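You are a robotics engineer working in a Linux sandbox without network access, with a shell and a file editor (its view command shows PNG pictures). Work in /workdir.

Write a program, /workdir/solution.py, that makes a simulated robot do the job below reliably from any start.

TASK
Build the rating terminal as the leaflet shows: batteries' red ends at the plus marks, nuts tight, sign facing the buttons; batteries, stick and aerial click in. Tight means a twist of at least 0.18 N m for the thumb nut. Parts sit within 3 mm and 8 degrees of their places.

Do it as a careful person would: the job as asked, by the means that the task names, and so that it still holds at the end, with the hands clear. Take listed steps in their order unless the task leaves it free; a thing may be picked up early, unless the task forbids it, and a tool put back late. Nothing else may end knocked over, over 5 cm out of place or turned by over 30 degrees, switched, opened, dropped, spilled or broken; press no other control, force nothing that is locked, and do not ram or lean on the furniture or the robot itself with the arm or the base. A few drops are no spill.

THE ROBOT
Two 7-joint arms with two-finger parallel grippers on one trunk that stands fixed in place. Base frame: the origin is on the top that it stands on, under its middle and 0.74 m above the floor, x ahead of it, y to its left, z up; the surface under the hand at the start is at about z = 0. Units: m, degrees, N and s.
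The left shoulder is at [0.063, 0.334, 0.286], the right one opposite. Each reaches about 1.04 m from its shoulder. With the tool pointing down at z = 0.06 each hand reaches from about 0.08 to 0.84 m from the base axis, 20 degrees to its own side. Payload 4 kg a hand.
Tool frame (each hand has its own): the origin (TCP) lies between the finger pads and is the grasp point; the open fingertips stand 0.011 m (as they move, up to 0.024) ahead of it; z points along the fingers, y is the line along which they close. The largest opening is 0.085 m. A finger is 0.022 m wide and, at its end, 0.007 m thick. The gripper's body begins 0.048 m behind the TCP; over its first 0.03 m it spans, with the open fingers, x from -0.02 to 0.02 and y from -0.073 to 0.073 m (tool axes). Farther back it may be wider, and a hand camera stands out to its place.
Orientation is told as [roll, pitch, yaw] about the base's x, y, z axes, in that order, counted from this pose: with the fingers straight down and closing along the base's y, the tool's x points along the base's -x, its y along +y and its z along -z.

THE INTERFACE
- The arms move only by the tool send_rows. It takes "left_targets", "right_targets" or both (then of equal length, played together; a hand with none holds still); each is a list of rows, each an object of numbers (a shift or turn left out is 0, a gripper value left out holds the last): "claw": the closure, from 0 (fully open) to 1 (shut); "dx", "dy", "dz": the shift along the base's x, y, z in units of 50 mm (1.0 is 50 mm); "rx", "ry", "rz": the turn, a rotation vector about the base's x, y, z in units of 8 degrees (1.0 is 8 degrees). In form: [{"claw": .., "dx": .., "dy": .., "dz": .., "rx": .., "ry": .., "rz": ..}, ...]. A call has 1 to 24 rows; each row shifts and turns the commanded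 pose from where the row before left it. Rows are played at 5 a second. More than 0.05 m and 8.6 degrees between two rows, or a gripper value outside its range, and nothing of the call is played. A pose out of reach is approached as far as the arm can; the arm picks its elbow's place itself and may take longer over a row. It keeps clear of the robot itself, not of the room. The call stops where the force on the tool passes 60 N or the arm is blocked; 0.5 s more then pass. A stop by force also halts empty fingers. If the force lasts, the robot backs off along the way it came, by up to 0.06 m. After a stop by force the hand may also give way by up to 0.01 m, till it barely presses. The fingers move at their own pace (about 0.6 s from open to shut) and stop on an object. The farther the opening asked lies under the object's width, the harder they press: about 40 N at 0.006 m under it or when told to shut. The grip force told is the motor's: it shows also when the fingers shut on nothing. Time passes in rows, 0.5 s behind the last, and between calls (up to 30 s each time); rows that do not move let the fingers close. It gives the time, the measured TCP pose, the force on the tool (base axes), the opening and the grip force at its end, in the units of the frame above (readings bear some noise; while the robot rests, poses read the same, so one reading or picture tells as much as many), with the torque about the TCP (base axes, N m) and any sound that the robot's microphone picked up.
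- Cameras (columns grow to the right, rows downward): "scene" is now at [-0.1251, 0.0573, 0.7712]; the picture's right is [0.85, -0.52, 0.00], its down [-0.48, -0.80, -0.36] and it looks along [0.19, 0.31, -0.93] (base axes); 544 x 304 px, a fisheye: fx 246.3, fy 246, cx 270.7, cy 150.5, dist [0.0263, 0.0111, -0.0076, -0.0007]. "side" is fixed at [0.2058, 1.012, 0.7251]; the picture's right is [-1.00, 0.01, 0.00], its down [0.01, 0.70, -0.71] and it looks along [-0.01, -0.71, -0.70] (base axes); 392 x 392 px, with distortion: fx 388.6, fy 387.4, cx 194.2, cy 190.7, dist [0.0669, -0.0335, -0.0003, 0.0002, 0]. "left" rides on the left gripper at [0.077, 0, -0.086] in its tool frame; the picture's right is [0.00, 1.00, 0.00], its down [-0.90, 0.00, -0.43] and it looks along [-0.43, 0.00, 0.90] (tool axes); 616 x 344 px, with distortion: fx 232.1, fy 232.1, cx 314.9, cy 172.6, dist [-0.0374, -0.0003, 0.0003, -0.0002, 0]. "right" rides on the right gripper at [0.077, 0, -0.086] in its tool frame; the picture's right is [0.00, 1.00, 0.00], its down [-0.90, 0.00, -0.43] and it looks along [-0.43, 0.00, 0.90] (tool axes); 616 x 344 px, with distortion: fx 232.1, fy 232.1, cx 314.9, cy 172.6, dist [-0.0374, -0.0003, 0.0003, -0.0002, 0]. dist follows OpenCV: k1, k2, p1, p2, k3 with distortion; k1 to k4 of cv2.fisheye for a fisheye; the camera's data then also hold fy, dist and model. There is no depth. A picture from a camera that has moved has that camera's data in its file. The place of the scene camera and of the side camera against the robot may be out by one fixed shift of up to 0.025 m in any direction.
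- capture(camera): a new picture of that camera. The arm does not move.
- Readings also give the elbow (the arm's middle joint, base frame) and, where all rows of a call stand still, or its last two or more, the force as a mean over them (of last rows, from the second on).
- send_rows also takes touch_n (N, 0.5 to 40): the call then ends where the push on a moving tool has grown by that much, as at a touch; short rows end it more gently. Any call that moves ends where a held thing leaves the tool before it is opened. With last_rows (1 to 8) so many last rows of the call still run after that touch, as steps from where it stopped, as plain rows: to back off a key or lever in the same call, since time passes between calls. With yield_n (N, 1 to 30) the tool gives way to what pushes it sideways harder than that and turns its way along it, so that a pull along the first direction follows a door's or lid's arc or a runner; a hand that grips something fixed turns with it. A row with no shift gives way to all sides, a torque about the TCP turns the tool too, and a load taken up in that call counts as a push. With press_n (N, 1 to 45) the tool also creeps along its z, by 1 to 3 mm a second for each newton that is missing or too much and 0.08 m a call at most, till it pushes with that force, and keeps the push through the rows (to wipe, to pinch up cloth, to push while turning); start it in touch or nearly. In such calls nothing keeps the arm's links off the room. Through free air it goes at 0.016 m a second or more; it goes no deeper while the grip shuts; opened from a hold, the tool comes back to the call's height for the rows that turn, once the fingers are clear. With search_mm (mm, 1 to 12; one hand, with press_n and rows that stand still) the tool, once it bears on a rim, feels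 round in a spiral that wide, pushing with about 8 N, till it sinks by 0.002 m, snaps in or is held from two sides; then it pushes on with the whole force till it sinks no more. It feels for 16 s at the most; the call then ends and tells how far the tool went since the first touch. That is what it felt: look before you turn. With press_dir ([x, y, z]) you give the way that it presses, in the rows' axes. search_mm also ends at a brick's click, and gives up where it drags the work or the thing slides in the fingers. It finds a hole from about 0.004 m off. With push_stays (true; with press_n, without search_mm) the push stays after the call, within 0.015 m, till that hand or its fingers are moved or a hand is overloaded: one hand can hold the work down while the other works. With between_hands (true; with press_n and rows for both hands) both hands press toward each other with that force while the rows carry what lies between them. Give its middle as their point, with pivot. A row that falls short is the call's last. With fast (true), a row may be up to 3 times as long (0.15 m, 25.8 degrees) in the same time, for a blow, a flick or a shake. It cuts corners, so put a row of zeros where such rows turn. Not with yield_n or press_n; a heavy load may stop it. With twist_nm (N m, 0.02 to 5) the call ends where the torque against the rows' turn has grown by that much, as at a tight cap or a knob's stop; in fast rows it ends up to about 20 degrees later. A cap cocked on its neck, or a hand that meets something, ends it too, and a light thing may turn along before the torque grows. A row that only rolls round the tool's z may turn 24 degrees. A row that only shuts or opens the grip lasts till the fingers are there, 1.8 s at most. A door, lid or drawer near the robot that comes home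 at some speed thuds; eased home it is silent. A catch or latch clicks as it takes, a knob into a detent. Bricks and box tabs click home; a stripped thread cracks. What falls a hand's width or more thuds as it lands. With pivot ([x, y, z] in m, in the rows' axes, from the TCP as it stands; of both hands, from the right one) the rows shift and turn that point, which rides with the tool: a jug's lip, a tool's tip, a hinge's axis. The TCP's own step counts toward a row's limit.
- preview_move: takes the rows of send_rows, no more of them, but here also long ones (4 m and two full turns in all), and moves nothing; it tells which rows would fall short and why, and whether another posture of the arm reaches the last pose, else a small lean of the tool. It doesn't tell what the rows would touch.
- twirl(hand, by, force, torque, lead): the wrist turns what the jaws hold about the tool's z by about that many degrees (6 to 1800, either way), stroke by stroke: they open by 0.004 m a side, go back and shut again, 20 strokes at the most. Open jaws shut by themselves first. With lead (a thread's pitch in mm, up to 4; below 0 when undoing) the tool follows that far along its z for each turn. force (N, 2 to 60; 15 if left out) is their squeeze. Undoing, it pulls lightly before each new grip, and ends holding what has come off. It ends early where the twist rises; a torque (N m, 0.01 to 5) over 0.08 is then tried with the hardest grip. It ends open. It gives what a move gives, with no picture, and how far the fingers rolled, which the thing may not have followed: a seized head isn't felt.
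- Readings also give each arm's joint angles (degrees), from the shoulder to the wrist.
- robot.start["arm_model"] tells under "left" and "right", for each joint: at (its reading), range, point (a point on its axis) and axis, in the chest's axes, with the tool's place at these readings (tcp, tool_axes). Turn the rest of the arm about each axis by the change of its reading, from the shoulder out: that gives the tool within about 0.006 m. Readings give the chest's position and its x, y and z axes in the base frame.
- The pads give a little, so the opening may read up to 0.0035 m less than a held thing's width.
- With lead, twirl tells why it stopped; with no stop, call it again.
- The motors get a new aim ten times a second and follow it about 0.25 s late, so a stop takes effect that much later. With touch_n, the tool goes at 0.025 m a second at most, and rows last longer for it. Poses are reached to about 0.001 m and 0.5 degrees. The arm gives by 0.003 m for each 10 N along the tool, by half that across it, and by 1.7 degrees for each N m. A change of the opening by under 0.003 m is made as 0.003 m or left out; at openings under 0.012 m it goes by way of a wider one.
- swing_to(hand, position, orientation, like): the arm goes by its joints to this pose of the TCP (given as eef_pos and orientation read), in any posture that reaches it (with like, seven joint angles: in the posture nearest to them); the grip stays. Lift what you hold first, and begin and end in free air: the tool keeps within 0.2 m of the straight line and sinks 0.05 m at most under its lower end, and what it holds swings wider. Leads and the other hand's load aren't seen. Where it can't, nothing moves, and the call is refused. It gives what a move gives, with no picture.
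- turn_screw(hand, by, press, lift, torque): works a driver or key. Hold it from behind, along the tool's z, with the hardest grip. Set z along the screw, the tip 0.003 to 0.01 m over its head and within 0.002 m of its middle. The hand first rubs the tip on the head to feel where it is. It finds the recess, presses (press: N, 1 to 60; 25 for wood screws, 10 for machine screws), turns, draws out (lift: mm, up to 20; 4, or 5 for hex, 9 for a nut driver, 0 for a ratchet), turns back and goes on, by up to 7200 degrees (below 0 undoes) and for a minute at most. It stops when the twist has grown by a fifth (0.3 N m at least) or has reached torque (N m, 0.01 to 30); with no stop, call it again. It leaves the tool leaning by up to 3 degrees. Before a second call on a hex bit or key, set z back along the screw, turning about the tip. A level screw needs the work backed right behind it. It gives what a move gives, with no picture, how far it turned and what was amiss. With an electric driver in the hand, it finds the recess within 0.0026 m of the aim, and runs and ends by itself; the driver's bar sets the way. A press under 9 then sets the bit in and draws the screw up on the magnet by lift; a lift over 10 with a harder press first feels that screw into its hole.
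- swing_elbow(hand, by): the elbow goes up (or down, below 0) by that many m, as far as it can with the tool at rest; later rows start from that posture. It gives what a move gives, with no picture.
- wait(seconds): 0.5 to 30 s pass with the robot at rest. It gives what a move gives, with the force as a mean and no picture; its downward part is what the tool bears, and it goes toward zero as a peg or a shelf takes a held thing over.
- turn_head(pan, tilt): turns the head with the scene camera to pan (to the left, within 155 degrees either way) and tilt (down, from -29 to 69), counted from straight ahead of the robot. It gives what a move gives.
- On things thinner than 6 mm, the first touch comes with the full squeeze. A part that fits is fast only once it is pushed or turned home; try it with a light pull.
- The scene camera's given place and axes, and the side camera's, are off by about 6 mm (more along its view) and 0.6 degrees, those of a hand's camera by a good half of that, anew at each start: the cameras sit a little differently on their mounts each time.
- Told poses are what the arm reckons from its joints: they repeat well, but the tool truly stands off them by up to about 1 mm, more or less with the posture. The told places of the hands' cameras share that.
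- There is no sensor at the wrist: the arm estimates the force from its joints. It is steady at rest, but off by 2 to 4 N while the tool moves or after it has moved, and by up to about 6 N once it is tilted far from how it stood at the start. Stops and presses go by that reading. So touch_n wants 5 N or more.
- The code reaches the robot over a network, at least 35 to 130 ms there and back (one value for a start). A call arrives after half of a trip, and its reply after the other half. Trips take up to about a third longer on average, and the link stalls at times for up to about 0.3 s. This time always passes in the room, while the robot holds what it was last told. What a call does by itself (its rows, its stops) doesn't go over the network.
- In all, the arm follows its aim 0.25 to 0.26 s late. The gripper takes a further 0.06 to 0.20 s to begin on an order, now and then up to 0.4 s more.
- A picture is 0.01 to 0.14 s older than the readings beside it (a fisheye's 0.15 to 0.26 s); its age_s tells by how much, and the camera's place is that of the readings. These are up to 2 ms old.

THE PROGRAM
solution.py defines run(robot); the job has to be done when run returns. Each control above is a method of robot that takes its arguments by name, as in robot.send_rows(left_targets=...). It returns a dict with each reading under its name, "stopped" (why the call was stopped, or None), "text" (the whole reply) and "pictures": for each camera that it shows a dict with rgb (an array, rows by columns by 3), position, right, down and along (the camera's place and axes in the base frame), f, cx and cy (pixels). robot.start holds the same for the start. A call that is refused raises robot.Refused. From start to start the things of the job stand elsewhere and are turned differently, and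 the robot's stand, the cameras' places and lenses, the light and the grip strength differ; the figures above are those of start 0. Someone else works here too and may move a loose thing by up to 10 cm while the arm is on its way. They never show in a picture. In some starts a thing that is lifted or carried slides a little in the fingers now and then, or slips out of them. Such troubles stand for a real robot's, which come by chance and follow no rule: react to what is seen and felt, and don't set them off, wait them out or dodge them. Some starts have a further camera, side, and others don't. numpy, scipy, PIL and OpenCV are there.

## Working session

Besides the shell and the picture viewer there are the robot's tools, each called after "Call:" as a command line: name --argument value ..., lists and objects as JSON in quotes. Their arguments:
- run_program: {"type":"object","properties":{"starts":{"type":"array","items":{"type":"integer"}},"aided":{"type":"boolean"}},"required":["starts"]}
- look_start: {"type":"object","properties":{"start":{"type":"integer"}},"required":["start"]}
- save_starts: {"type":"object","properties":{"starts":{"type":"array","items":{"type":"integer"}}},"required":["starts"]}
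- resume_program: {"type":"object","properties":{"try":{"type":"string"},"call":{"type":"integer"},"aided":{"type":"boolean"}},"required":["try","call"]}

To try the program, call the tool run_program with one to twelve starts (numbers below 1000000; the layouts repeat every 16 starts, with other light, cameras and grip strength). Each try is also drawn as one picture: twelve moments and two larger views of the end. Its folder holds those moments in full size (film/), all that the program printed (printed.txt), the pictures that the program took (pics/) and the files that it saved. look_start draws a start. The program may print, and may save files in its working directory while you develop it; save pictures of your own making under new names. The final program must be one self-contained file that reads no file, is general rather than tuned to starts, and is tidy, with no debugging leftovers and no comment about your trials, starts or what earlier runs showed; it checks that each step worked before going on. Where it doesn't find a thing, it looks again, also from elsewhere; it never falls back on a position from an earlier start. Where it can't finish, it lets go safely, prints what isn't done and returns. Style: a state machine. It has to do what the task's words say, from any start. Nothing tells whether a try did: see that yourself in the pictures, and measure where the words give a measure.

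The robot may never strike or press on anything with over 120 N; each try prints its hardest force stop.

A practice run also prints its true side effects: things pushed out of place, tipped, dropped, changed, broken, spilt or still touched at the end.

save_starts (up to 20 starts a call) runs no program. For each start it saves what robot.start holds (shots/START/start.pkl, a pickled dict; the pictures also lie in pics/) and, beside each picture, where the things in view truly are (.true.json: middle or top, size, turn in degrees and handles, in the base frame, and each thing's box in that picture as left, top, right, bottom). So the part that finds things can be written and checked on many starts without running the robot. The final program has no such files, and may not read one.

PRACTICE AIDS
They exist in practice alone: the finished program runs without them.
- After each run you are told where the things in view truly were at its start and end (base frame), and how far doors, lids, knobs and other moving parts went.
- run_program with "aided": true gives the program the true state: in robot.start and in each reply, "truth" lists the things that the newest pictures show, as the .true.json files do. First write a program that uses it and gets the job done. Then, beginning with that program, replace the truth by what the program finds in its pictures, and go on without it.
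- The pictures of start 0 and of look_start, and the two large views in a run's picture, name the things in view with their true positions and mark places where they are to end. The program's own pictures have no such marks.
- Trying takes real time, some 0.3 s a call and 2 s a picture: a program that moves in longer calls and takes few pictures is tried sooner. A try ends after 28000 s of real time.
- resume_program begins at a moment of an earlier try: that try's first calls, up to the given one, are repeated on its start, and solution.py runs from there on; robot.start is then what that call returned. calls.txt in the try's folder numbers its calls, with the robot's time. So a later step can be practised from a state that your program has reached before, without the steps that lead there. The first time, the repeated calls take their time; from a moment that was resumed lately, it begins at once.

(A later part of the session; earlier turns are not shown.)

```bash
cd /workdir; sed -n 282,342p src/40_job.py; cat dev/lg.sh; cat dev/mk.sh; cat dev/pv.py
```

```text
    def reach_for(self, tool, name):
        """Takes the open fingers down around a thing from above."""
        self.go(backed(tool, HOVER), [tool])
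        self.arm.line(backed(tool, 0.035))
        if self.arm.feel(tool, 5 * MM, 9) and apart(self.arm.pose, tool)[0] > 2 * MM:
            raise Setback(f"the fingers met something on the way to the {name}")

    # ---- the states: getting to know the table

    def rise(self):
        for arm in self.arms:
            x, _, z = arm.pose[:3, 3]
            arm.line(moved(arm.aim, (min(0, 0.42 - x), 0, 0.34 - z)), 0.045)
        return self.survey

    def survey(self):
        """Finds the table's ends, the large things and the leaflet."""
        self.look_everywhere(0.05 * bool(self.case.tries))
        self.see_table()
        self.find_large(self.tray, self.case, self.board, self.plate)
        if self.leaflet is None:
            self.leaflet = find_leaflet(Evidence(self.views, self.bodies()), self.table)
        if self.case.pose is None:
            raise Setback("the case was not found")
        return self.calibrate

    def calibrate(self):
        """Finds how each camera sits on its hand, from views of the case all round."""
        for arm in self.arms:
            self.use(arm)
            views = []
            for bearing, opening in ((-120, 0.085), (-40, 0.03), (40, 0.06), (120, 0.015)):
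                arm.grip(opening)
                views += self.view_from(self.case.pose[:3, 3], 0.14, bearing)
            if len(views) < 2:
                raise Setback("the case could not be viewed")
            arm.mount, pose, quality = calibrate(views, CASE, self.case.pose, self.furniture)
            if quality < 0.6:
                raise Setback(f"the {arm.side} camera's place was not found")
            if arm is self.left:
                self.set_case(pose)
            arm.offset = arm.offset + self.case.pose[:3, 3] - pose[:3, 3]
            for view in self.views + views:
                if view.side == arm.side:
                    view.mount, view.offset = arm.mount, arm.offset
        self.read_marks(views)
        return self.find_parts

    def read_marks(self, views):
        """Turns each battery's seat so that its red end lies at the bay's plus mark."""
        spots = np.array([(x, y, 0) for x in range(-3, 4) for y in range(-3, 4)]) * MM
        for battery in self.parts[:len(BAYS)]:
            redness = 0
            for side, view in itertools.product(SIDES, views):
                pixels = view.project(carry(self.case.pose, spots + (battery.seat[0, 3] + side * MARK_X * MM, MARK_Y * MM, FLOOR * MM)))
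                colours = view.sample(pixels[None])[0]
                redness += side * np.clip(colours[:, 0] - colours[:, 1], 0, None) @ view.inside(pixels, 1)
            battery.seat = frame(turn(EY, np.copysign(90, redness))[:3, :3], battery.seat[:3, 3])

    def find_parts(self):
#!/bin/bash
# compact log of a run: lg.sh 019 [start]
cat /workdir/runs/$1_start${2:-*}/log.txt | sed 's/the \(left\|right\) tool went since the first touch//; s/stopped in row [0-9]* (\(left\|right\) hand)//; s/, or is held from two sides.*//; s/  */ /g' | tr -d "{}'" | cut -c1-${W:-200}
#!/bin/bash
# usage: mk.sh [RESUME path] [STOP expr] [VERBOSE]
cd /workdir; cat src/[0-4]*.py dev/harness.py > solution.py
R=${1:+$(realpath $1)}
echo "RESUME='$R'; VERBOSE=${3:-0}; STOP=lambda job,state: ${2:-False}; DROP=lambda job: ${DROP:-False}" >> solution.py
[ -n "$EXTRA" ] && cat $EXTRA >> solution.py
python -m py_compile solution.py && rm -rf __pycache__
# pv.py run n [run n ...] : overlay of the part at the saved state with call number n
import sys; A=sys.argv[:]
exec(open('/workdir/dev/st.py').read())
ims=[]
for run,n in zip(A[1::2],A[2::2]):
    job=load(run,int(n)); t=job.part; P=t.pose
    if P is None: P=job.search(t,job.table)
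    c=t.last_seen if P is None else carry(P,t.shape.middle)
    print(run,n,t.name,c*1e3,None if P is None else round(angle(P[:3,2],EZ)))
    for v in (job.views*2)[:2]:
        s=int(os.environ.get('S',70)); im=overlay(v,[(t.shape,P)] if P is not None else [],job.bodies(t),s=4,size=s,centre=c)
        ims.append(cv2.resize(im,(280,280),interpolation=cv2.INTER_AREA))
while len(ims)%4: ims.append(ims[0]*0)
cv2.imwrite('/tmp/a.png',np.vstack([np.hstack(ims[i:i+4]) for i in range(0,len(ims),4)]))
```

```bash
cd /workdir; cat src/30_arm.py
```

```text
# --------------------------------------------------------------------------- the arms

UPPER_ARM, FOREARM, WRIST = 0.4208, 0.3143, 0.3095


class Setback(Exception):
    """A move or a step did not turn out as planned."""


class NoWay(Setback):
    """An arm cannot get to where it should go."""


class NoGrasp(Setback):
    """No grasp fits around a part where it lies."""


class Stuck(Setback):
    """A part stands in its seat but does not go home."""


def pointing(position, yaw, pitch=0):
    """A tool pose that points down, turned by yaw and pitched about its closing axis."""
    return level(*position, yaw) @ frame(TOOL_DOWN) @ turn(EY, pitch)


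def heading(T):
    """A tool's orientation as its yaw (degrees) and the rotation vector that tips it from upright."""
    attitude = Rotation.from_matrix(T[:3, :3] @ TOOL_DOWN)
    yaw = np.degrees(2 * np.arctan2(*attitude.as_quat()[2:]))
    return yaw, (Rotation.from_euler("z", -yaw, degrees=True) * attitude).as_rotvec()


def between(A, B, step=0.04, degrees=8.0):
    """Poses on the straight way from A (left out) to B."""
    far, turned = apart(A, B)
    count = max(1, int(np.ceil(max(far / step, turned / degrees) - 1e-6)))
    spin = to_twist(inverse(A) @ B)[3:]
    return [moved(A @ from_twist(np.r_[0, 0, 0, spin * t]), (B[:3, 3] - A[:3, 3]) * t) for t in np.arange(1, count + 1) / count]


def row(A, B):
    step = (B[:3, 3] - A[:3, 3]) / 0.05
    spin = Rotation.from_matrix(B[:3, :3] @ A[:3, :3].T).as_rotvec(degrees=True) / 8
    return dict(zip(("dx", "dy", "dz", "rx", "ry", "rz"), np.r_[step, spin].tolist()))


def arch(start, goal, height, bulge, spin, timing):
    """A way that rises to height, crosses over with a bulge away from the robot and sinks to the goal.

    It turns by spin degrees; timing is the share of the crossing at which it does so, or None for all along.
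    """
    (yaw, tipped), (_, tipped_at_goal) = heading(start), heading(goal)
    a, b = (np.r_[T[:2, 3], max(T[2, 3], height)] for T in (start, goal))
    keys = np.array([(0, 0), (1, 1)] if timing is None else [(0, 0), (timing, 0), (timing, 1), (1, 1)], float)
    sway = np.degrees(length(tipped_at_goal - tipped))
    poses = [start]
    for first, last in zip(keys, keys[1:]):
        crossed, turned = last - first
        count = int(np.ceil(max(crossed * (length(b - a) + 2 * bulge) / 0.036, np.hypot(turned * spin, crossed * sway) / 7.6)))
        for t, u in np.linspace(first, last, count + 1):
            attitude = turn(EZ, yaw + u * spin) @ from_twist(np.r_[0, 0, 0, tipped + t * (tipped_at_goal - tipped)])
            poses.append(moved(attitude @ frame(TOOL_DOWN), a + t * (b - a) + np.sin(np.pi * t) * bulge * EX))
    way = [start]
    for pose in poses[1:] + [goal]:
        if np.abs(pose - way[-1]).max() > 1e-5:
            way += between(way[-1], pose, 0.045, 8.3)
    return way


class Linkage:
    """An arm's chain of joints. It foresees the postures that a way leads to: the arm follows with the least motion."""

    def __init__(self, model, chest):
        self.points = np.vstack([model["point"], model["tcp"]]) + chest
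        self.axes, self.at, self.attitude = unit(model["axis"]), np.array(model["at"]), np.array(model["tool_axes"]).T
        self.ends = np.minimum(np.abs(model["range"]).max(1), (180, 180, 120, 180, 120, 180, 180))

    def chain(self, postures):
        """For rows of joint angles: the places of the joints and the TCP, the tool's attitude, and the Jacobian."""
        own = Rotation.from_rotvec(((postures - self.at).T[..., None] * self.axes[:, None]).reshape(-1, 3), degrees=True)
        turns = np.array(list(itertools.accumulate(own.as_matrix().reshape(7, -1, 3, 3), np.matmul)))
        links = np.einsum("knij,kj->nki", turns, np.diff(self.points, axis=0))
        points = self.points[0] + np.pad(links.cumsum(1), ((0, 0), (1, 0), (0, 0)))
        hinges = np.einsum("knij,kj->nki", turns, self.axes)
        jacobian = np.concatenate([np.cross(hinges, points[:, -1:] - points[:, :-1]), hinges], 2).swapaxes(1, 2)
        return points, turns[-1] @ self.attitude, jacobian

    def toward(self, postures, pose):
        points, attitudes, J = self.chain(postures)
        miss = np.c_[pose[:3, 3] - points[:, -1], Rotation.from_matrix(pose[:3, :3] @ attitudes.swapaxes(1, 2)).as_rotvec()]
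        motion = J.swapaxes(1, 2) @ np.linalg.solve(J @ J.swapaxes(1, 2) + 1e-5 * np.eye(6), miss[..., None])
        return postures + np.degrees(motion[..., 0])

    def swivels(self, posture, pose, count):
        """Postures that keep the tool at its pose, in order: count small steps to either side of the given one."""
        found = collections.deque([np.array(posture)])
        for side, add in ((-1, found.appendleft), (1, found.append)):
            posture = found[-1]
            free = side * np.linalg.svd(self.chain(posture[None])[2][0])[2][-1]
            for _ in range(count):
                onward = np.linalg.svd(self.chain(posture[None])[2][0])[2][-1]
                free = onward * np.sign(onward @ free)
                posture = self.toward(posture[None] + 6 * free, pose)[0]
                add(posture)
        return np.array(found)

    def unease(self, postures, bodies):
        """For each posture: how near it is to the joints' ends or its elbow to a body (1 is too near), and how askew it is."""
        elbows = self.chain(postures)[0][:, 3]
        gaps = np.min([shape.gap(carry(inverse(T), elbows)) for shape, T in bodies], 0)
        spare = np.delete(self.ends - np.abs(postures), 3, 1).min(1)
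        return np.maximum(np.maximum((0.13 - gaps) / 0.065, (30 - spare) / 28), 0), np.abs(postures[:, 2]) / 55


class Arm:
    """One arm with its gripper and hand camera. Poses are corrected by what that camera has shown."""

    def __init__(self, robot, readings, side):
        self.robot, self.readings, self.side = robot, readings, side
        self.sign = 1 if side == "left" else -1
        self.shoulder = np.array([0.06, 0.33 * self.sign, 0.2858])
        self.linkage = Linkage(readings["arm_model"][side], readings["chest position"])
        self.mount, self.offset, self.bias = NOMINAL_MOUNT, np.zeros(3), np.zeros(3)
        self.aim = self.parking = self.pose
        self.other, self.clicked, self.barred = None, False, []

    def read(self, name):
        return self.readings[f"{self.side}_{name}"]

    @property
    def pose(self):
        attitude = Rotation.from_euler("xyz", self.read("orientation"), degrees=True).as_matrix()
        return frame(attitude @ TOOL_DOWN, self.read("eef_pos") + self.bias)

    @property
    def width(self):
        return float(np.clip(self.read("grip_width"), 0, FULL_OPENING + 0.0003))

    @property
    def force(self):
        return np.array(self.read("wrist_force"))

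    @property
    def bodies(self):
        """Rough stand-ins for the hand and the elbow, as seen by the other arm."""
        hand = Shape([rod(0, 0, 100, -420, 25, UNSEEN, None)])
        return [(hand, self.pose), (Shape([rod(0, 0, 70, -70, 70, UNSEEN, None)]), frame(None, self.read("elbow")))]

    def postures(self, poses):
        """For each pose: how far the wrist is from the shoulder, how it is bent and how the hand is rolled."""
        poses = np.asarray(poses)
        fingers = poses[:, :3, 2]
        wrist = poses[:, :3, 3] - WRIST * fingers - self.shoulder
        span = lengths(wrist)
        sag = np.arccos(np.clip((span ** 2 + FOREARM ** 2 - UPPER_ARM ** 2) / (2 * span * FOREARM), -1, 1))
        slope = (np.arcsin(wrist[:, 2] / span) - sag)[:, None]
        forearm = np.cos(slope) * unit(wrist * (1, 1, 0)) + np.sin(slope) * EZ
        hinge = np.cross(forearm, fingers)
        bend = np.arctan2(lengths(hinge), (forearm * fingers).sum(1))
        roll = np.arctan2((hinge * poses[:, :3, 0]).sum(1), -(hinge * poses[:, :3, 1]).sum(1))
        return span, np.degrees(bend), np.degrees(roll)

    def strain(self, poses):
        """For each pose: 0 if it is reached with ease, more near the arm's limits, infinite beyond them."""
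        span, bend, roll = self.postures(poses)
        nearness = np.stack([(0.275 - span) / 0.03, (span - 0.69) / 0.032, (bend - 100) / 12, (20 - bend) / 17,
                             (np.abs(roll) - 135) / 38])
        return np.where(nearness.max(0) > 1, np.inf, (np.maximum(nearness, 0) ** 2).sum(0))

    def crowded(self, poses):
        """For each pose: what it costs that it is near the other hand's parking place, or like one that there was no way to."""
        gaps = np.min([lengths((poses[:, :3, 3] - back * poses[:, :3, 2] - self.other.parking[:3, 3])[:, :2]) for back in (0, WRIST)], 0)
        alike = sum((lengths((poses - T)[:, :3, 3]) < 0.09) & (np.abs(poses - T)[:, :3, :3].max((1, 2)) < 0.4) for T in self.barred)
        return np.where(gaps < 0.21, np.inf, (np.maximum(0.3 - gaps, 0) / 0.05) ** 2) + 3 * alike

    def take(self, reply):
        self.readings.update({name: value for name, value in reply.items() if name != "pictures"})
        self.clicked |= any(line.startswith("heard") and ("snap" in line or "click" in line) for line in reply["text"].splitlines())
        return reply["stopped"]

    def rows(self, poses):
        return [row(A, B) for A, B in zip([self.aim] + poses, poses)]

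    def play(self, poses, **options):
        """Runs through the poses; gives the reason if the robot stopped short of the last."""
        for first in range(0, len(poses), 24):
            part = poses[first:first + 24]
            stopped = self.take(self.robot.send_rows(**{f"{self.side}_targets": self.rows(part)}, **options))
            self.aim = self.pose if stopped or "press_n" in options else part[-1]
            if stopped:
                return stopped
        return None

    def follow(self, way):
        """Goes a way through free air, and makes up for a shortfall at its end."""
        for _ in range(3):
            stopped = self.play(way)
            far, turned = apart(self.pose, way[-1])
            if not stopped and far < 2.5 * MM and turned < 1.5:
                return
            self.aim = self.pose
            if stopped or far > 0.04 or length(self.force) > 12:
                break
            way = between(self.aim, way[-1])
        raise Setback(stopped) if stopped else NoWay(f"the {self.side} arm fell short")

    def line(self, goal, step=0.03):
        self.follow(between(self.aim, goal, step))

    def feel(self, goal, step, newtons):
        """Goes slowly toward the goal; tells whether the hand met something."""
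        return bool(self.play(between(self.aim, goal, step), touch_n=newtons))

    def press(self, newtons, rows=5, **options):
        self.play([self.aim] * rows, press_n=newtons, press_dir=[0, 0, -1], **options)

    def press_to_click(self):
        """Presses ever harder until something clicks, and eases off."""
        for newtons in (25, 36, 45):
            if not self.clicked:
                self.press(newtons)
        for _ in range(4):
            if not self.clicked and self.force[2] < 51:
                self.play([moved(self.aim, -MM * EZ)])
        self.aim = self.pose
        self.ease()

    def ease(self):
        """Takes the push off what the hand bears on."""
        for _ in range(6):
            if self.force[2] < 6:
                break
            self.play([moved(self.aim, (self.force[2] - 2) / 3 * MM * EZ)])
            self.aim = self.pose

    def grip(self, width):
        claw = float(np.clip(1 - width / FULL_OPENING, 0, 1))
        self.take(self.robot.send_rows(**{f"{self.side}_targets": [{"claw": claw}]}))

    def twirl(self, degrees, pitch, torque):
        """Screws what is between the fingers; gives how far they rolled, and the reason if they stopped short."""
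        reply = self.robot.twirl(hand=self.side, by=float(degrees), force=25, torque=torque, lead=float(np.copysign(pitch, degrees)))
        stopped = self.take(reply)
        self.aim = self.pose
        return reply["fingers rolled"], stopped

    def wrench(self, degrees):
        """Turns what is between the fingers a little; gives the twist that it bore, by what letting go takes off."""
        opening, twists = self.width, []
        if self.read("joint angles")[-1] > 130:
            self.line(self.aim @ turn(EZ, -40))
        self.grip(0)
        self.play([self.aim @ turn(EZ, degrees)])
        for width in (0, opening):
            twists.append(self.read("torque")[2])
            self.grip(width)
        return np.mean(twists) - self.read("torque")[2]

    def swing(self, goal, posture):
        orientation = Rotation.from_matrix(goal[:3, :3] @ TOOL_DOWN).as_euler("xyz", degrees=True)
        self.take(self.robot.swing_to(hand=self.side, position=(goal[:3, 3] - self.bias).tolist(),
                                      orientation=orientation.tolist(), like=np.array(posture, float).tolist()))
        self.aim = self.pose

    def untangle(self, goal):
        """Rises and goes to the goal by the joints, which brings them back from their ends."""
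        self.play(between(self.aim, moved(self.aim, max(0, 0.28 - self.aim[2, 3]) * EZ), 0.03))
        self.swing(goal, (0, 10, 0, 100, 0, 70, 0))

    def look(self):
        reply = self.robot.capture(camera=self.side)
        self.take(reply)
        view = View(reply["pictures"][self.side], self.mount, self.width, self.offset)
        self.bias = self.bias + view.tool[:3, 3] - self.pose[:3, 3]
        self.aim = moved(self.aim, 0.6 * (view.tool[:3, 3] - self.aim[:3, 3]))
        return view

    def can_follow(self, way):
        """Asks the robot whether it can go this way without meeting itself."""
        stride = int(np.ceil(len(way) / 24))
        rows = self.rows(way[::-1][::stride][::-1])
        return "every row is in reach" in self.robot.preview_move(**{f"{self.side}_targets": rows})["text"]

    def ways(self, start, goal, balls, bodies):
        """Ways from start to goal that the arm reaches and that keep clear of the bodies: the roomy and low ones first."""
        rooms = np.minimum((0.015, 0.002), clearance([start, goal], balls, bodies, 0.02) - 0.002)
        spin = wrap(heading(goal)[0] - heading(start)[0])
        for room, height, bulge, timing in itertools.product(rooms, (0, 0.11, 0.15, 0.2, 0.27, 0.36), (0, 0.07, 0.15), (None, 0.5, 0, 1)):
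            if 0 < height < min(start[2, 3], goal[2, 3]):
                continue
            for degrees in (spin, spin - np.copysign(360, spin)):
                way = arch(start, goal, height, bulge, degrees, timing)
                out_of_reach = np.isinf(self.strain(way))
                strays = out_of_reach[np.argmin(out_of_reach):].any()
                if strays or np.abs(np.diff(self.postures(way)[2])).max(initial=0) > 60:
                    continue
                if clearance(way, balls, bodies, room) >= room:
                    yield way[1:] or way

    def set_elbow(self, way, bodies, now=24):
        """Swivels the elbow to where it will fare best along the way; tells whether it will do there."""
        pose, furniture = self.aim, [bodies[index] for index in unseen(bodies)]
        starts = self.linkage.swivels(self.read("joint angles"), pose, now)
        courses = np.array(list(itertools.accumulate(way, self.linkage.toward, initial=starts)))
        near, askew = (values.reshape(courses.shape[:2]) for values in self.linkage.unease(courses.reshape(-1, 7), furniture))
        on_the_swivel = np.r_[np.maximum.accumulate(near[0, now::-1])[:0:-1], np.maximum.accumulate(near[0, now:])]
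        effort = np.abs(np.arange(len(starts)) - now)
        costs = 3 * near.max(0) ** 2 + (3 * near ** 2 + askew ** 2).mean(0) + askew[-1] ** 2 + 0.3 * (effort > 0) + 0.02 * effort
        costs[np.maximum(on_the_swivel, near.max(0)) > max(1, near[0, now] + 0.02)] = np.inf
        best = costs.argmin()
        if np.isinf(costs[best]):
            return False
        for index in np.linspace(now, best, 1 + (effort[best] + 3) // 4)[1:]:
            self.swing(pose, starts[round(index)])
        return True

    def travel(self, goal, bodies, load=np.zeros((0, 4)), onward=()):
        """Goes to the goal through free air, provided that it could go on from there through `onward`."""
        balls = np.concatenate([hand_balls(round(self.width, 3)), load])
        for way in itertools.islice(self.ways(self.aim, goal, balls, bodies), 0, 13, 4):
            if self.set_elbow(way + list(onward), bodies) and self.can_follow(way + list(onward)):
                self.follow(way)
                return
        self.barred.append(goal)
        raise NoWay(f"the {self.side} arm has no way there")
```

```bash
cd /workdir; cat dev/harness.py | head -120; W=170 dev/lg.sh 034 19 | sed -n 744,860p
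```

```text
# ======================= dev harness (not part of the final program)
import pickle, sys, types, io, os, glob, time
_G=globals(); _m=types.ModuleType('sol'); _m.__dict__.update(_G); sys.modules['sol']=_m
for _v in list(_G.values()):
    if isinstance(_v,type) and _v.__module__==__name__: _v.__module__='sol'
np.set_printoptions(precision=2,suppress=True,linewidth=200)
_LOG=open('log.txt','w')
_ELB=open('elbow.txt','w')
def log(*a): print(*a,file=_LOG,flush=True)
def _consts():
    c={}
    for k,v in _G.items():
        if isinstance(v,(Shape,Flat,Small,Kind)) or k in ("stick_plug","sign_print"): c[k]=v
    return c
class _Spy:
    def __init__(s,r): s._r=r; s.start=r.start; s.Refused=r.Refused; s.n=0; s.t=r.start['time']; s.last=None; s.j={}; s.bad=0; s.truth=r.start.get('truth')
    def __getattr__(s,name):
        def f(**k):
            s.n+=1
            try: r=getattr(s._r,name)(**k)
            except s.Refused as e: log('   REFUSED',name,e); raise
            s.t=r.get('time',s.t)
            s.j={a:r.get(a+'_joint angles',s.j.get(a)) for a in('left','right')}
            if name not in('capture','preview_move'): print(s.n,name,*[(a[0],r[a+'_elbow'],s.j[a]) for a in ('left','right')],file=_ELB,flush=True)
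            if r.get('truth'): s.truth=r['truth']
            if name=='capture': s.last=s.n; return r
            extra=[l for l in r['text'].split('\n') if l and not l.startswith(('left joints','right joints','left_','right_','chest','head','time','truth','every row'))]
            extra=[l.split(';')[0].replace('the force on the tool changed by as much as was asked','TOUCH') if 'as was asked' in l else l for l in extra]
            opt={a:b for a,b in k.items() if not a.endswith('targets') and a!='press_dir'}
            h=k.get('hand') or ('left' if 'left_targets' in k else 'right')
            rows=k.get(h+'_targets',[]); claw=rows and 'claw' in rows[-1]
            if name=='preview_move':
                s.bad+=bool(extra)
                if extra and s.bad%10==1: log(f'   #{s.n} preview({s.bad})',str(extra)[str(extra).find('('):][:90],s.j.get(h))
            elif name=='swing_to' and not extra: log(f'   #{s.n} swing {h[0]}',np.round(k['like']),np.round(np.array(s.j[h])-k['like']),np.round((np.array(r[h+'_eef_pos'])-k['position'])*1e3,1))
            elif name=='twirl': log(f'   #{s.n} twirl',round(k['by']),'z',r[h+'_eef_pos'][2],*extra,s.j[h])
            elif _STATE=='tighten' and not extra: print(round(r[h+'_torque'][2],2),end=' ',file=_LOG)
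            elif extra or (opt and _STATE!='pick') or (claw and rows[-1]['claw']>.99) or VERBOSE:
                log(f'   #{s.n} {s.t} {h[0]} {name if name!="send_rows" else len(rows)}',opt,'z',round(r[h+'_eef_pos'][2]*1e3,1),'F',r[h+'_wrist_force'],*([np.array(r[h+'_eef_pos'][:2])*1e3,'M',r[h+'_torque']] if VERBOSE else []),'w',r[h+'_grip_width'],r[h+'_grasp_force'],*extra,*([r[h+'_joint angles']] if VERBOSE else []))
            return r
        return f
def _save(job,state):
    if state.__name__ not in SAVE: return
    ids={id(v):k for k,v in _consts().items()}; ids[id(job.robot)]='ROBOT'
    class P(pickle.Pickler):
        def persistent_id(s,o): return ids.get(id(o))
    os.makedirs('states',exist_ok=True)
    tones={id(v):v.__dict__.pop('tones',None) for v in job.views}
    for v in job.views: v.rgb=v.rgb.astype(np.uint8)
    P(open(f'states/{job.robot.n:04d}_{state.__name__}.pkl','wb')).dump((job,state.__name__,job.robot.n))
    for v in job.views:
        v.rgb=v.rgb.astype(np.float32)
        if tones[id(v)] is not None: v.tones=tones[id(v)]
def _load(path,robot):
    c=dict(_consts(),ROBOT=robot)
    class U(pickle.Unpickler):
        def persistent_load(s,k): return c[k]
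        def find_class(s,m,n): n={'Printed':'Marked'}.get(n,n); return _G[n] if n in _G and m=='sol' else super().find_class(m,n)
    job,name,n=U(open(path,'rb')).load()
    for v in job.views: v.rgb=v.rgb.astype(np.float32); v.__dict__.setdefault('in_the_way',v.__dict__.get('other_arm'))
    job.board,job.plate=job.parts[3],job.parts[9]; job.left.other,job.right.other=job.right,job.left; job.set_parking(); [a.__dict__.setdefault("barred",[]) for a in job.arms]
    return job,name,n
SAVE=('drag_case','draw_out','survey','calibrate','find_parts','choose','pick','align','insert','tighten','release','finish','inspect','recover','push_home')
_fit=fit; _refit=refit; _SPY=None; _STATE=''
def refit(views,shape,T,others,leeway,about=None):
    T2,q=_refit(views,shape,T,others,leeway,about)
    A=about if about is not None else frame(None,carry(T,shape.middle)); d=to_twist(inverse(A)@T2@inverse(T)@A)
    if _SPY and not sys._getframe(1).f_code.co_name=="confirm": log(f'     fit#{_SPY.last} {"held" if about is not None else "seat" if leeway is SETTLED else "guide"} q={q:.2f} d',np.round(d[:3]*1e3,1),np.round(np.degrees(d[3:]),1))
    return T2,q
_travel=Arm.travel
def _tr(s,goal,bodies,load=np.zeros((0,4)),onward=()):
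    try: _travel(s,goal,bodies,load,onward)
    except NoWay as e:
        if _SPY and 'no way' in str(e):
            ws=list(itertools.islice(s.ways(s.aim,goal,np.concatenate([hand_balls(round(s.width,3)),load]),bodies),13))
            if getattr(s,'_nw',None)!=_SPY.n: log('     noway',s.side,len(ws),'ways',s.aim[:3,3],round(heading(s.aim)[0]),'->',goal[:3,3],round(heading(goal)[0]),np.array(s.postures([s.aim,goal])).T.ravel(),np.round(s.read('joint angles')))
            s._nw=_SPY.n; os.makedirs('states',exist_ok=True); pickle.dump((s.side,s.aim,goal,[T for _,T in bodies],load,list(onward),dict(s.readings,pictures=0)),open(f'states/{_SPY.n:04d}_noway.pk','wb'))
        raise
Arm.travel=_tr
def _truth(job,t):
    if t is None or t.pose is None: return ''
    c=carry(t.pose,t.shape.middle); s=f'{c*1e3} tip{angle(t.pose[:3,2],EZ):.0f}'
    tr=job.robot.truth
    if tr:
        x=min(tr,key=lambda x:length(c-x['centre'])); s+=f' | {x["name"]} {np.round((x["centre"]-c)*1e3,1)} t{x["tilt"]}'
    return s
def run(robot):
    global _SPY,_STATE
    _SPY=spy=_Spy(robot)
    if RESUME and robot.start['time']>0:
        job,name,spy.n=_load(RESUME,spy); state=getattr(job,name); job.left.readings.update({k:v for k,v in robot.start.items() if k!='pictures'})
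        fresh=parts_list(job.case)
        for k,v in Job(spy).__dict__.items(): job.__dict__.setdefault(k,v)
        for t in job.things: t.__dict__.setdefault('last_seen',None)
        if job.arm is None: job.arm=job.right
        for a,b in zip(job.parts,fresh):
            a.kind,a.finder,a.shape,a.home=b.kind,b.finder,b.shape,b.home; a.seat[:3,3]=b.seat[:3,3]
    else:
        job=Job(spy); state=job.rise
    _JOB[:]=[job]
    while state is not None:
        _STATE=state.__name__; _save(job,state); t0=time.process_time()
        if STOP(job,state): break
        if _STATE not in('choose','bring','align'): log(f'[{spy.n} t={spy.t}] {_STATE}',job.part.name if job.part and _STATE in('approach','seek') else '',_truth(job,job.part) if _STATE in('pick',) else '',f'short {job.short()*1e3:.1f}' if _STATE in('insert','release','tighten') and job.held is not None else '')
        if _STATE=='pick': m=job.move; log('     move',m.arm.side,'seat' if np.allclose(m.goal,job.seat(job.part)) else f'STAGE {m.goal[:3,3]*1e3}',f'cost {m.cost:.1f} tilt {angle(m.pick.tool[:3,2],-EZ):.0f},{angle(m.place.tool[:3,2],-EZ):.0f} open {m.pick.opening*1e3:.0f},{m.place.opening*1e3:.0f}',np.array(m.arm.postures([m.place.tool])).ravel())
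        c0=job.case.pose
        f0=job.failed; state=job.step(state)
        if job.failed is not f0 and job.failed: log('  !! SETBACK',job.failed)
        if _STATE=='drag_case': log('     drag',job.arm.side,(job.case.pose-c0)[:2,3]*1e3,round(wrap(yaw_of(job.case.pose)-yaw_of(c0)),1),'room',round(job.spare_room(c0),3),round(job.spare_room(job.case.pose),3))
        if _STATE=='find_parts':
            for t in job.things: log('    ',t.name,_truth(job,t))
        if _STATE=='calibrate':
            for a in job.arms: d=to_twist(inverse(NOMINAL_MOUNT)@a.mount); log('    ',a.side,d[:3]*1e3,np.degrees(d[3:]),a.offset*1e3)
        if time.process_time()-t0>4: log(f'     cpu {time.process_time()-t0:.0f}')
    print('fitted',sum(t.fitted for t in job.parts),'time',spy.t)
_JOB=[]; _bring=Job.bring; _release=Job.release; _tighten=Job.tighten; _p2c=Arm.press_to_click; _choose=Job.choose
def _left(job): return job.part is not None and getattr(job.part,'dropped',0)<DROP(job)
def bring(job):
    t=job.part; arm=job.arm
 ** CYCLE FAILED aerial
[1205 t=1952.3] approach sign 
 #1206 1953.8 l 1  z 221.0 F [-1.4, 0.8, -0.7] w 0.0404 0.0 hardest press of base, trunk or arm so far: 58 N stops so far: 7
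 #1208 1956.6 l 10  z 188.1 F [-0.5, 0.9, 0.0] w 0.0404 0.1 hardest press of base, trunk or arm so far: 58 N stops so far: 7
 #1211 1958.3 l 3  z 143.7 F [0.3, 0.3, 0.0] w 0.0404 0.0 hardest press of base, trunk or arm so far: 58 N stops so far: 7
[1212 t=1958.3] pick [379.6 74.6 49.46] tip0 | counter sign [0.4 0.4 0.5] t0 
 move left seat cost 0.5 tilt 0,0 open 16,16 [ 0.28 28.67 -34.11]
 #1213 1961.0 l 1  z 143.6 F [0.0, 0.1, -0.2] w 0.0164 0.0 hardest press of base, trunk or arm so far: 58 N stops so far: 7
 #1215 1962.0 l 1  z 143.4 F [0.2, 0.4, -0.4] w 0.0164 0.1 hardest press of base, trunk or arm so far: 58 N stops so far: 7
 #1216 1962.8 l 1  z 123.2 F [-0.3, -0.7, 0.1] w 0.0164 0.1 hardest press of base, trunk or arm so far: 58 N stops so far: 7
 #1217 1965.0 l 7 touch_n: 9 z 88.2 F [-0.4, 0.6, 0.6] w 0.0164 0.1 hardest press of base, trunk or arm so far: 58 N stops so far: 7
 #1218 1966.3 l 1  z 88.0 F [-0.9, 0.8, 0.6] w 0.004 36.5 hardest press of base, trunk or arm so far: 58 N stops so far: 7
 fit#1219 held q=0.91 d [-0.2 0.1 -0. ] [-0.4 0.3 -0. ]
 #1220 1967.7 l 3  z 108.6 F [-2.2, 0.7, -2.7] w 0.004 35.7 hardest press of base, trunk or arm so far: 58 N stops so far: 7
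 #1221 1968.6 l 1  z 138.8 F [-0.5, 0.5, -1.3] w 0.004 36.0 hardest press of base, trunk or arm so far: 58 N stops so far: 7
 #1223 1972.1 l 10  z 139.4 F [-0.4, -0.4, -1.7] w 0.004 35.6 hardest press of base, trunk or arm so far: 58 N stops so far: 7
 ** DROP sign [298.78 407.27 138.21]
 #1224 1973.2 l 1  z 139.2 F [-1.0, 0.2, -1.2] w 0.016 0.1 hardest press of base, trunk or arm so far: 58 N stops so far: 7
 #1225 1974.3 r wait seconds: 0.5 z 330.2 F [0.2, -1.3, 1.4] w 0.0848 0.1 hardest press of base, trunk or arm so far: 58 N stops so far: 7
 #1226 1975.5 l 1  z 139.2 F [-1.1, 0.2, -1.2] w 0.0 32.1 hardest press of base, trunk or arm so far: 58 N stops so far: 7
 !! SETBACK forced drop
[1226 t=1975.5] recover 
 #1227 1977.2 r wait seconds: 1 z 330.2 F [0.1, -1.4, 1.2] w 0.0848 0.1 hardest press of base, trunk or arm so far: 58 N stops so far: 7
 #1228 1978.4 l 1  z 139.2 F [-0.9, 0.4, -1.3] w 0.008 0.0 hardest press of base, trunk or arm so far: 58 N stops so far: 7
 #1229 1979.9 l 4  z 180.1 F [-0.7, 0.1, -0.7] w 0.008 0.1 hardest press of base, trunk or arm so far: 58 N stops so far: 7
[1229 t=1979.9] seek sign 
 #1231 1982.6 l 6  z 222.3 F [-0.6, 2.6, -0.8] w 0.008 0.0 hardest press of base, trunk or arm so far: 58 N stops so far: 7
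 #1234 1986.0 l 12  z 220.7 F [-1.3, 0.2, -0.2] w 0.008 0.1 hardest press of base, trunk or arm so far: 58 N stops so far: 7
[1235 t=1986.0] approach sign 
 #1236 1990.0 l 1  z 220.2 F [-1.3, 0.3, -0.6] w 0.082 0.0 hardest press of base, trunk or arm so far: 58 N stops so far: 7
 #1237 1991.6 l swing_to hand: left, position: [0.31410878297784695, 0.41995823350057065, 0.22104936034942058], orientation: [1.2722218725854067e-14, 0.0, -138.2579308509
 #1238 1993.5 l swing_to hand: left, position: [0.31410878297784695, 0.41995823350057065, 0.22104936034942058], orientation: [1.2722218725854067e-14, 0.0, -138.2579308509
 #1240 1996.6 l 8  z 119.3 F [-0.5, 0.2, -1.2] w 0.082 0.1 hardest press of base, trunk or arm so far: 58 N stops so far: 7
 #1242 1998.3 l swing_to hand: left, position: [0.27218166238605074, 0.5357161030914211, 0.11865414847185643], orientation: [0.19712676741370266, 0.02489166336141993, -80
 #1243 1999.8 l swing_to hand: left, position: [0.27218166238605074, 0.5357161030914211, 0.11865414847185643], orientation: [0.19712676741370266, 0.02489166336141993, -80
 #1245 2001.9 l 3  z 72.9 F [0.7, 0.4, -0.6] w 0.082 0.1 hardest press of base, trunk or arm so far: 58 N stops so far: 7
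[1246 t=2001.9] pick [350.5 549.61 1.37] tip88 | counter sign [ 0.5 -1.6 0.6] t90 
 move left STAGE [348. 569.5 2. ] cost 9.7 tilt 2,0 open 82,82 [ 0.34 17.29 -122.22]
 #1247 2005.9 l 1  z 73.0 F [0.6, 0.4, -0.6] w 0.082 0.0 hardest press of base, trunk or arm so far: 58 N stops so far: 7
 #1249 2007.0 l 1  z 72.9 F [-0.9, 0.2, -1.0] w 0.082 0.0 hardest press of base, trunk or arm so far: 58 N stops so far: 7
 #1250 2007.9 l 1  z 53.0 F [-2.0, 1.2, 0.2] w 0.082 0.2 hardest press of base, trunk or arm so far: 58 N stops so far: 7
 #1251 2009.9 l 7 touch_n: 9 z 18.2 F [0.3, -0.1, 0.7] w 0.082 0.0 hardest press of base, trunk or arm so far: 58 N stops so far: 7
 #1252 2012.1 l 1  z 27.8 F [-1.1, -0.3, 19.4] w 0.0 30.3 hardest press of base, trunk or arm so far: 58 N stops so far: 7
 !! SETBACK the sign is not in the hand
[1253 t=2012.1] recover 
 #1254 2013.1 l 1  z 28.0 F [2.5, 0.0, 6.7] w 0.0 30.0 hardest press of base, trunk or arm so far: 58 N stops so far: 7
 #1255 2014.0 l 1  z 28.1 F [2.4, -0.1, 4.6] w 0.0 30.0 hardest press of base, trunk or arm so far: 58 N stops so far: 7
 #1256 2015.6 r wait seconds: 1 z 330.2 F [0.1, -1.2, 1.5] w 0.0848 0.0 hardest press of base, trunk or arm so far: 58 N stops so far: 7
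 #1257 2017.0 l 1  z 28.6 F [0.5, -0.2, -0.1] w 0.008 0.0 hardest press of base, trunk or arm so far: 58 N stops so far: 7
 #1258 2018.5 l 4  z 66.1 F [-0.2, -0.5, -0.6] w 0.008 0.1 hardest press of base, trunk or arm so far: 58 N stops so far: 7
[1258 t=2018.5] seek sign 
 #1260 2022.1 l 14  z 218.7 F [0.1, 0.0, -1.5] w 0.008 0.1 hardest press of base, trunk or arm so far: 58 N stops so far: 7
 #1261 2023.0 l 1  z 220.0 F [1.1, -0.6, -1.3] w 0.008 0.1 hardest press of base, trunk or arm so far: 58 N stops so far: 7
 #1264 2026.4 l 12  z 220.2 F [-0.1, -0.1, 0.0] w 0.008 0.0 hardest press of base, trunk or arm so far: 58 N stops so far: 7
[1265 t=2026.4] approach sign 
 #1266 2030.3 l 1  z 220.5 F [-0.2, -0.7, -0.4] w 0.082 0.0 hardest press of base, trunk or arm so far: 58 N stops so far: 7
 #1268 2031.9 l 4  z 117.7 F [-0.7, 1.3, -0.4] w 0.082 0.1 hardest press of base, trunk or arm so far: 58 N stops so far: 7
 #1271 2033.5 l 3  z 72.6 F [0.8, 0.2, -0.8] w 0.082 0.0 hardest press of base, trunk or arm so far: 58 N stops so far: 7
[1272 t=2033.5] pick [378.76 552.73 1.51] tip89 | counter sign [ 0.2 -1.7 0.5] t90 
 move left STAGE [348. 569.5 2. ] cost 9.2 tilt 2,0 open 82,82 [ 0.34 17.29 57.78]
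 #1273 2037.5 l 1  z 72.6 F [0.5, 0.2, -0.1] w 0.082 0.1 hardest press of base, trunk or arm so far: 58 N stops so far: 7
 #1274 2038.9 l swing_to hand: left, position: [0.3798745851833063, 0.5719895037489612, 0.07292336562863808], orientation: [-0.25058732529002414, 0.8032002678721756, -85.
 #1275 2040.3 l swing_to hand: left, position: [0.3798745851833063, 0.5719895037489612, 0.07292336562863808], orientation: [-0.25058732529002414, 0.8032002678721756, -85.
 #1276 2041.6 l swing_to hand: left, position: [0.3798745851833063, 0.5719895037489612, 0.07292336562863808], orientation: [-0.25058732529002414, 0.8032002678721756, -85.
 #1278 2047.2 l 24  z 73.7 F [0.3, 0.7, -0.9] w 0.082 0.1 hardest press of base, trunk or arm so far: 58 N stops so far: 7
 #1279 2048.0 l 1  z 53.5 F [-1.0, 0.8, -0.7] w 0.082 0.0 hardest press of base, trunk or arm so far: 58 N stops so far: 7
 #1280 2050.1 l 7 touch_n: 9 z 18.2 F [-0.5, 1.5, -0.6] w 0.082 0.0 hardest press of base, trunk or arm so far: 58 N stops so far: 7
 #1281 2052.5 l 1  z 28.1 F [-3.3, -0.2, 20.4] w 0.0 29.7 hardest press of base, trunk or arm so far: 58 N stops so far: 7
 !! SETBACK the sign is not in the hand
[1282 t=2052.5] recover 
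 #1283 2053.6 l 1  z 28.2 F [-0.5, 1.1, 8.0] w 0.0 29.6 hardest press of base, trunk or arm so far: 58 N stops so far: 7
 #1284 2054.4 l 1  z 28.3 F [-0.2, 1.6, 3.4] w 0.0 30.4 hardest press of base, trunk or arm so far: 58 N stops so far: 7
 #1285 2056.0 r wait seconds: 1 z 330.2 F [0.2, -1.2, 1.4] w 0.0848 0.0 hardest press of base, trunk or arm so far: 58 N stops so far: 7
 #1286 2057.1 l 1  z 28.6 F [-1.3, 1.5, 3.9] w 0.008 0.1 hardest press of base, trunk or arm so far: 58 N stops so far: 7
 #1287 2058.5 l 4  z 66.5 F [0.1, 0.4, -1.0] w 0.008 0.1 hardest press of base, trunk or arm so far: 58 N stops so far: 7
[1287 t=2058.5] seek sign 
 #1289 2063.6 l 20  z 328.4 F [-0.1, 1.2, -2.1] w 0.008 0.0 hardest press of base, trunk or arm so far: 58 N stops so far: 7
 #1290 2064.4 l 1  z 331.1 F [0.0, 2.2, -2.1] w 0.008 0.1 hardest press of base, trunk or arm so far: 58 N stops so far: 7
 #1291 2065.3 r 1  z 330.2 F [0.2, -1.3, 1.2] w 0.0848 0.0 hardest press of base, trunk or arm so far: 58 N stops so far: 7
 #1292 2066.7 r swing_to hand: right, position: [0.46062186825472673, -0.18053710102287082, 0.3309393799126743], orientation: [0.0, 0.0, -170.00000000038003], like: [16.5
 #1293 2068.1 r swing_to hand: right, position: [0.46062186825472673, -0.18053710102287082, 0.3309393799126743], orientation: [0.0, 0.0, -170.00000000038003], like: [26.6
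 #1295 2071.5 r 9  z 302.7 F [0.9, -1.4, -0.8] w 0.0848 0.1 hardest press of base, trunk or arm so far: 58 N stops so far: 7
 #1298 2073.4 r 4  z 301.5 F [3.2, -0.5, -0.8] w 0.0848 0.1 hardest press of base, trunk or arm so far: 58 N stops so far: 7
 #1301 2076.6 r 7  z 301.0 F [0.3, 0.4, -1.1] w 0.0848 0.1 hardest press of base, trunk or arm so far: 58 N stops so far: 7
 #1303 2078.6 r swing_to hand: right, position: [0.34901235101243405, -0.16132520444432075, 0.3010539784650756], orientation: [0.0, 11.999999999988008, -179.8334863102052
 #1304 2080.1 r swing_to hand: right, position: [0.34901235101243405, -0.16132520444432075, 0.3010539784650756], orientation: [0.0, 11.999999999988008, -179.8334863102052
 #1305 2081.7 r swing_to hand: right, position: [0.34901235101243405, -0.16132520444432075, 0.3010539784650756], orientation: [0.0, 11.999999999988008, -179.8334863102052
 #1307 2083.8 r 3  z 300.9 F [1.0, -0.7, -0.6] w 0.0848 0.1 hardest press of base, trunk or arm so far: 58 N stops so far: 7
 #1310 2086.6 r 5  z 331.7 F [1.7, -0.9, -0.5] w 0.0848 0.1 hardest press of base, trunk or arm so far: 58 N stops so far: 7
 #1311 2088.2 l 1  z 331.2 F [-0.2, 2.1, -1.8] w 0.0848 0.0 hardest press of base, trunk or arm so far: 58 N stops so far: 7
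 #1313 2090.8 l 9  z 301.7 F [-1.9, 0.2, -0.1] w 0.0848 0.0 hardest press of base, trunk or arm so far: 58 N stops so far: 7
 #1316 2092.9 l 5  z 300.7 F [-0.4, 0.7, -0.4] w 0.0848 0.0 hardest press of base, trunk or arm so far: 58 N stops so far: 7
 #1318 2094.7 l swing_to hand: left, position: [0.2846750253634681, 0.4668174151384934, 0.30075084165306387], orientation: [0.0, 11.999999999988008, 167.02861586130558], 
 #1319 2096.2 l swing_to hand: left, position: [0.2846750253634681, 0.4668174151384934, 0.30075084165306387], orientation: [0.0, 11.999999999988008, 167.02861586130558], 
 #1320 2097.8 l swing_to hand: left, position: [0.2846750253634681, 0.4668174151384934, 0.30075084165306387], orientation: [0.0, 11.999999999988008, 167.02861586130558], 
 #1322 2099.8 l 6  z 301.0 F [-0.4, 1.1, -0.4] w 0.0848 0.0 hardest press of base, trunk or arm so far: 58 N stops so far: 7
 #1324 2101.4 l swing_to hand: left, position: [0.29556600585591775, 0.26872452489958226, 0.3009697740592786], orientation: [0.0, 11.999999999988008, -162.842927465573], 
 #1325 2103.0 l swing_to hand: left, position: [0.29556600585591775, 0.26872452489958226, 0.3009697740592786], orientation: [0.0, 11.999999999988008, -162.842927465573], 
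 #1326 2104.4 l swing_to hand: left, position: [0.29556600585591775, 0.26872452489958226, 0.3009697740592786], orientation: [0.0, 11.999999999988008, -162.842927465573], 
 #1327 2106.0 l swing_to hand: left, position: [0.29556600585591775, 0.26872452489958226, 0.3009697740592786], orientation: [0.0, 11.999999999988008, -162.842927465573], 
 #1328 2107.5 l swing_to hand: left, position: [0.29556600585591775, 0.26872452489958226, 0.3009697740592786], orientation: [0.0, 11.999999999988008, -162.842927465573], 
 #1330 2109.2 l 4  z 300.2 F [0.8, 0.5, -0.7] w 0.0848 0.1 hardest press of base, trunk or arm so far: 58 N stops so far: 7
 cpu 5
[1331 t=2109.2] approach sign 
 #1332 2115.8 l 1  z 300.1 F [0.8, 0.1, -1.0] w 0.076 0.0 hardest press of base, trunk or arm so far: 58 N stops so far: 7
 #1333 2117.5 l swing_to hand: left, position: [0.17580604907441988, 0.19663615991668904, 0.30053883235692536], orientation: [0.0, 11.99999999998802, 178.35625232191504],
 #1334 2119.1 l swing_to hand: left, position: [0.17580604907441988, 0.19663615991668904, 0.30053883235692536], orientation: [0.0, 11.99999999998802, 178.35625232191504],
 #1336 2123.2 l 13  z 117.2 F [0.1, 1.7, 0.5] w 0.076 0.0 hardest press of base, trunk or arm so far: 58 N stops so far: 7
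 #1339 2125.5 l 3  z 72.5 F [-0.9, 0.6, 0.4] w 0.076 0.1 hardest press of base, trunk or arm so far: 58 N stops so far: 7
 #1342 2132.8 l 10  z 329.6 F [-0.2, 0.5, -0.2] w 0.076 0.1 hardest press of base, trunk or arm so far: 58 N stops so far: 7
 #1343 2133.7 r 1  z 331.5 F [1.6, -1.0, -0.6] w 0.0848 0.2 hardest press of base, trunk or arm so far: 58 N stops so far: 7
 #1344 2135.4 r swing_to hand: right, position: [0.4606125343595258, -0.1807608032807682, 0.3309489009414079], orientation: [0.0, 0.0, -170.00000000038003], like: [13.925
 #1345 2136.8 r swing_to hand: right, position: [0.4606125343595258, -0.1807608032807682, 0.3309489009414079], orientation: [0.0, 0.0, -170.00000000038003], like: [23.999
 #1346 2138.5 r swing_to hand: right, position: [0.4606125343595258, -0.1807608032807682, 0.3309489009414079], orientation: [0.0, 0.0, -170.00000000038003], like: [37.419
 #1348 2144.4 r 21  z 118.2 F [-0.5, -0.8, 2.1] w 0.082 0.0 hardest press of base, trunk or arm so far: 58 N stops so far: 7
 #1350 2146.3 r swing_to hand: right, position: [0.3224453964728631, 0.5247588264594881, 0.11860820054145964], orientation: [0.938871828947178, 46.48075970244925, -89.311
 #1351 2147.9 r swing_to hand: right, position: [0.3224453964728631, 0.5247588264594881, 0.11860820054145964], orientation: [0.938871828947178, 46.48075970244925, -89.311
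```

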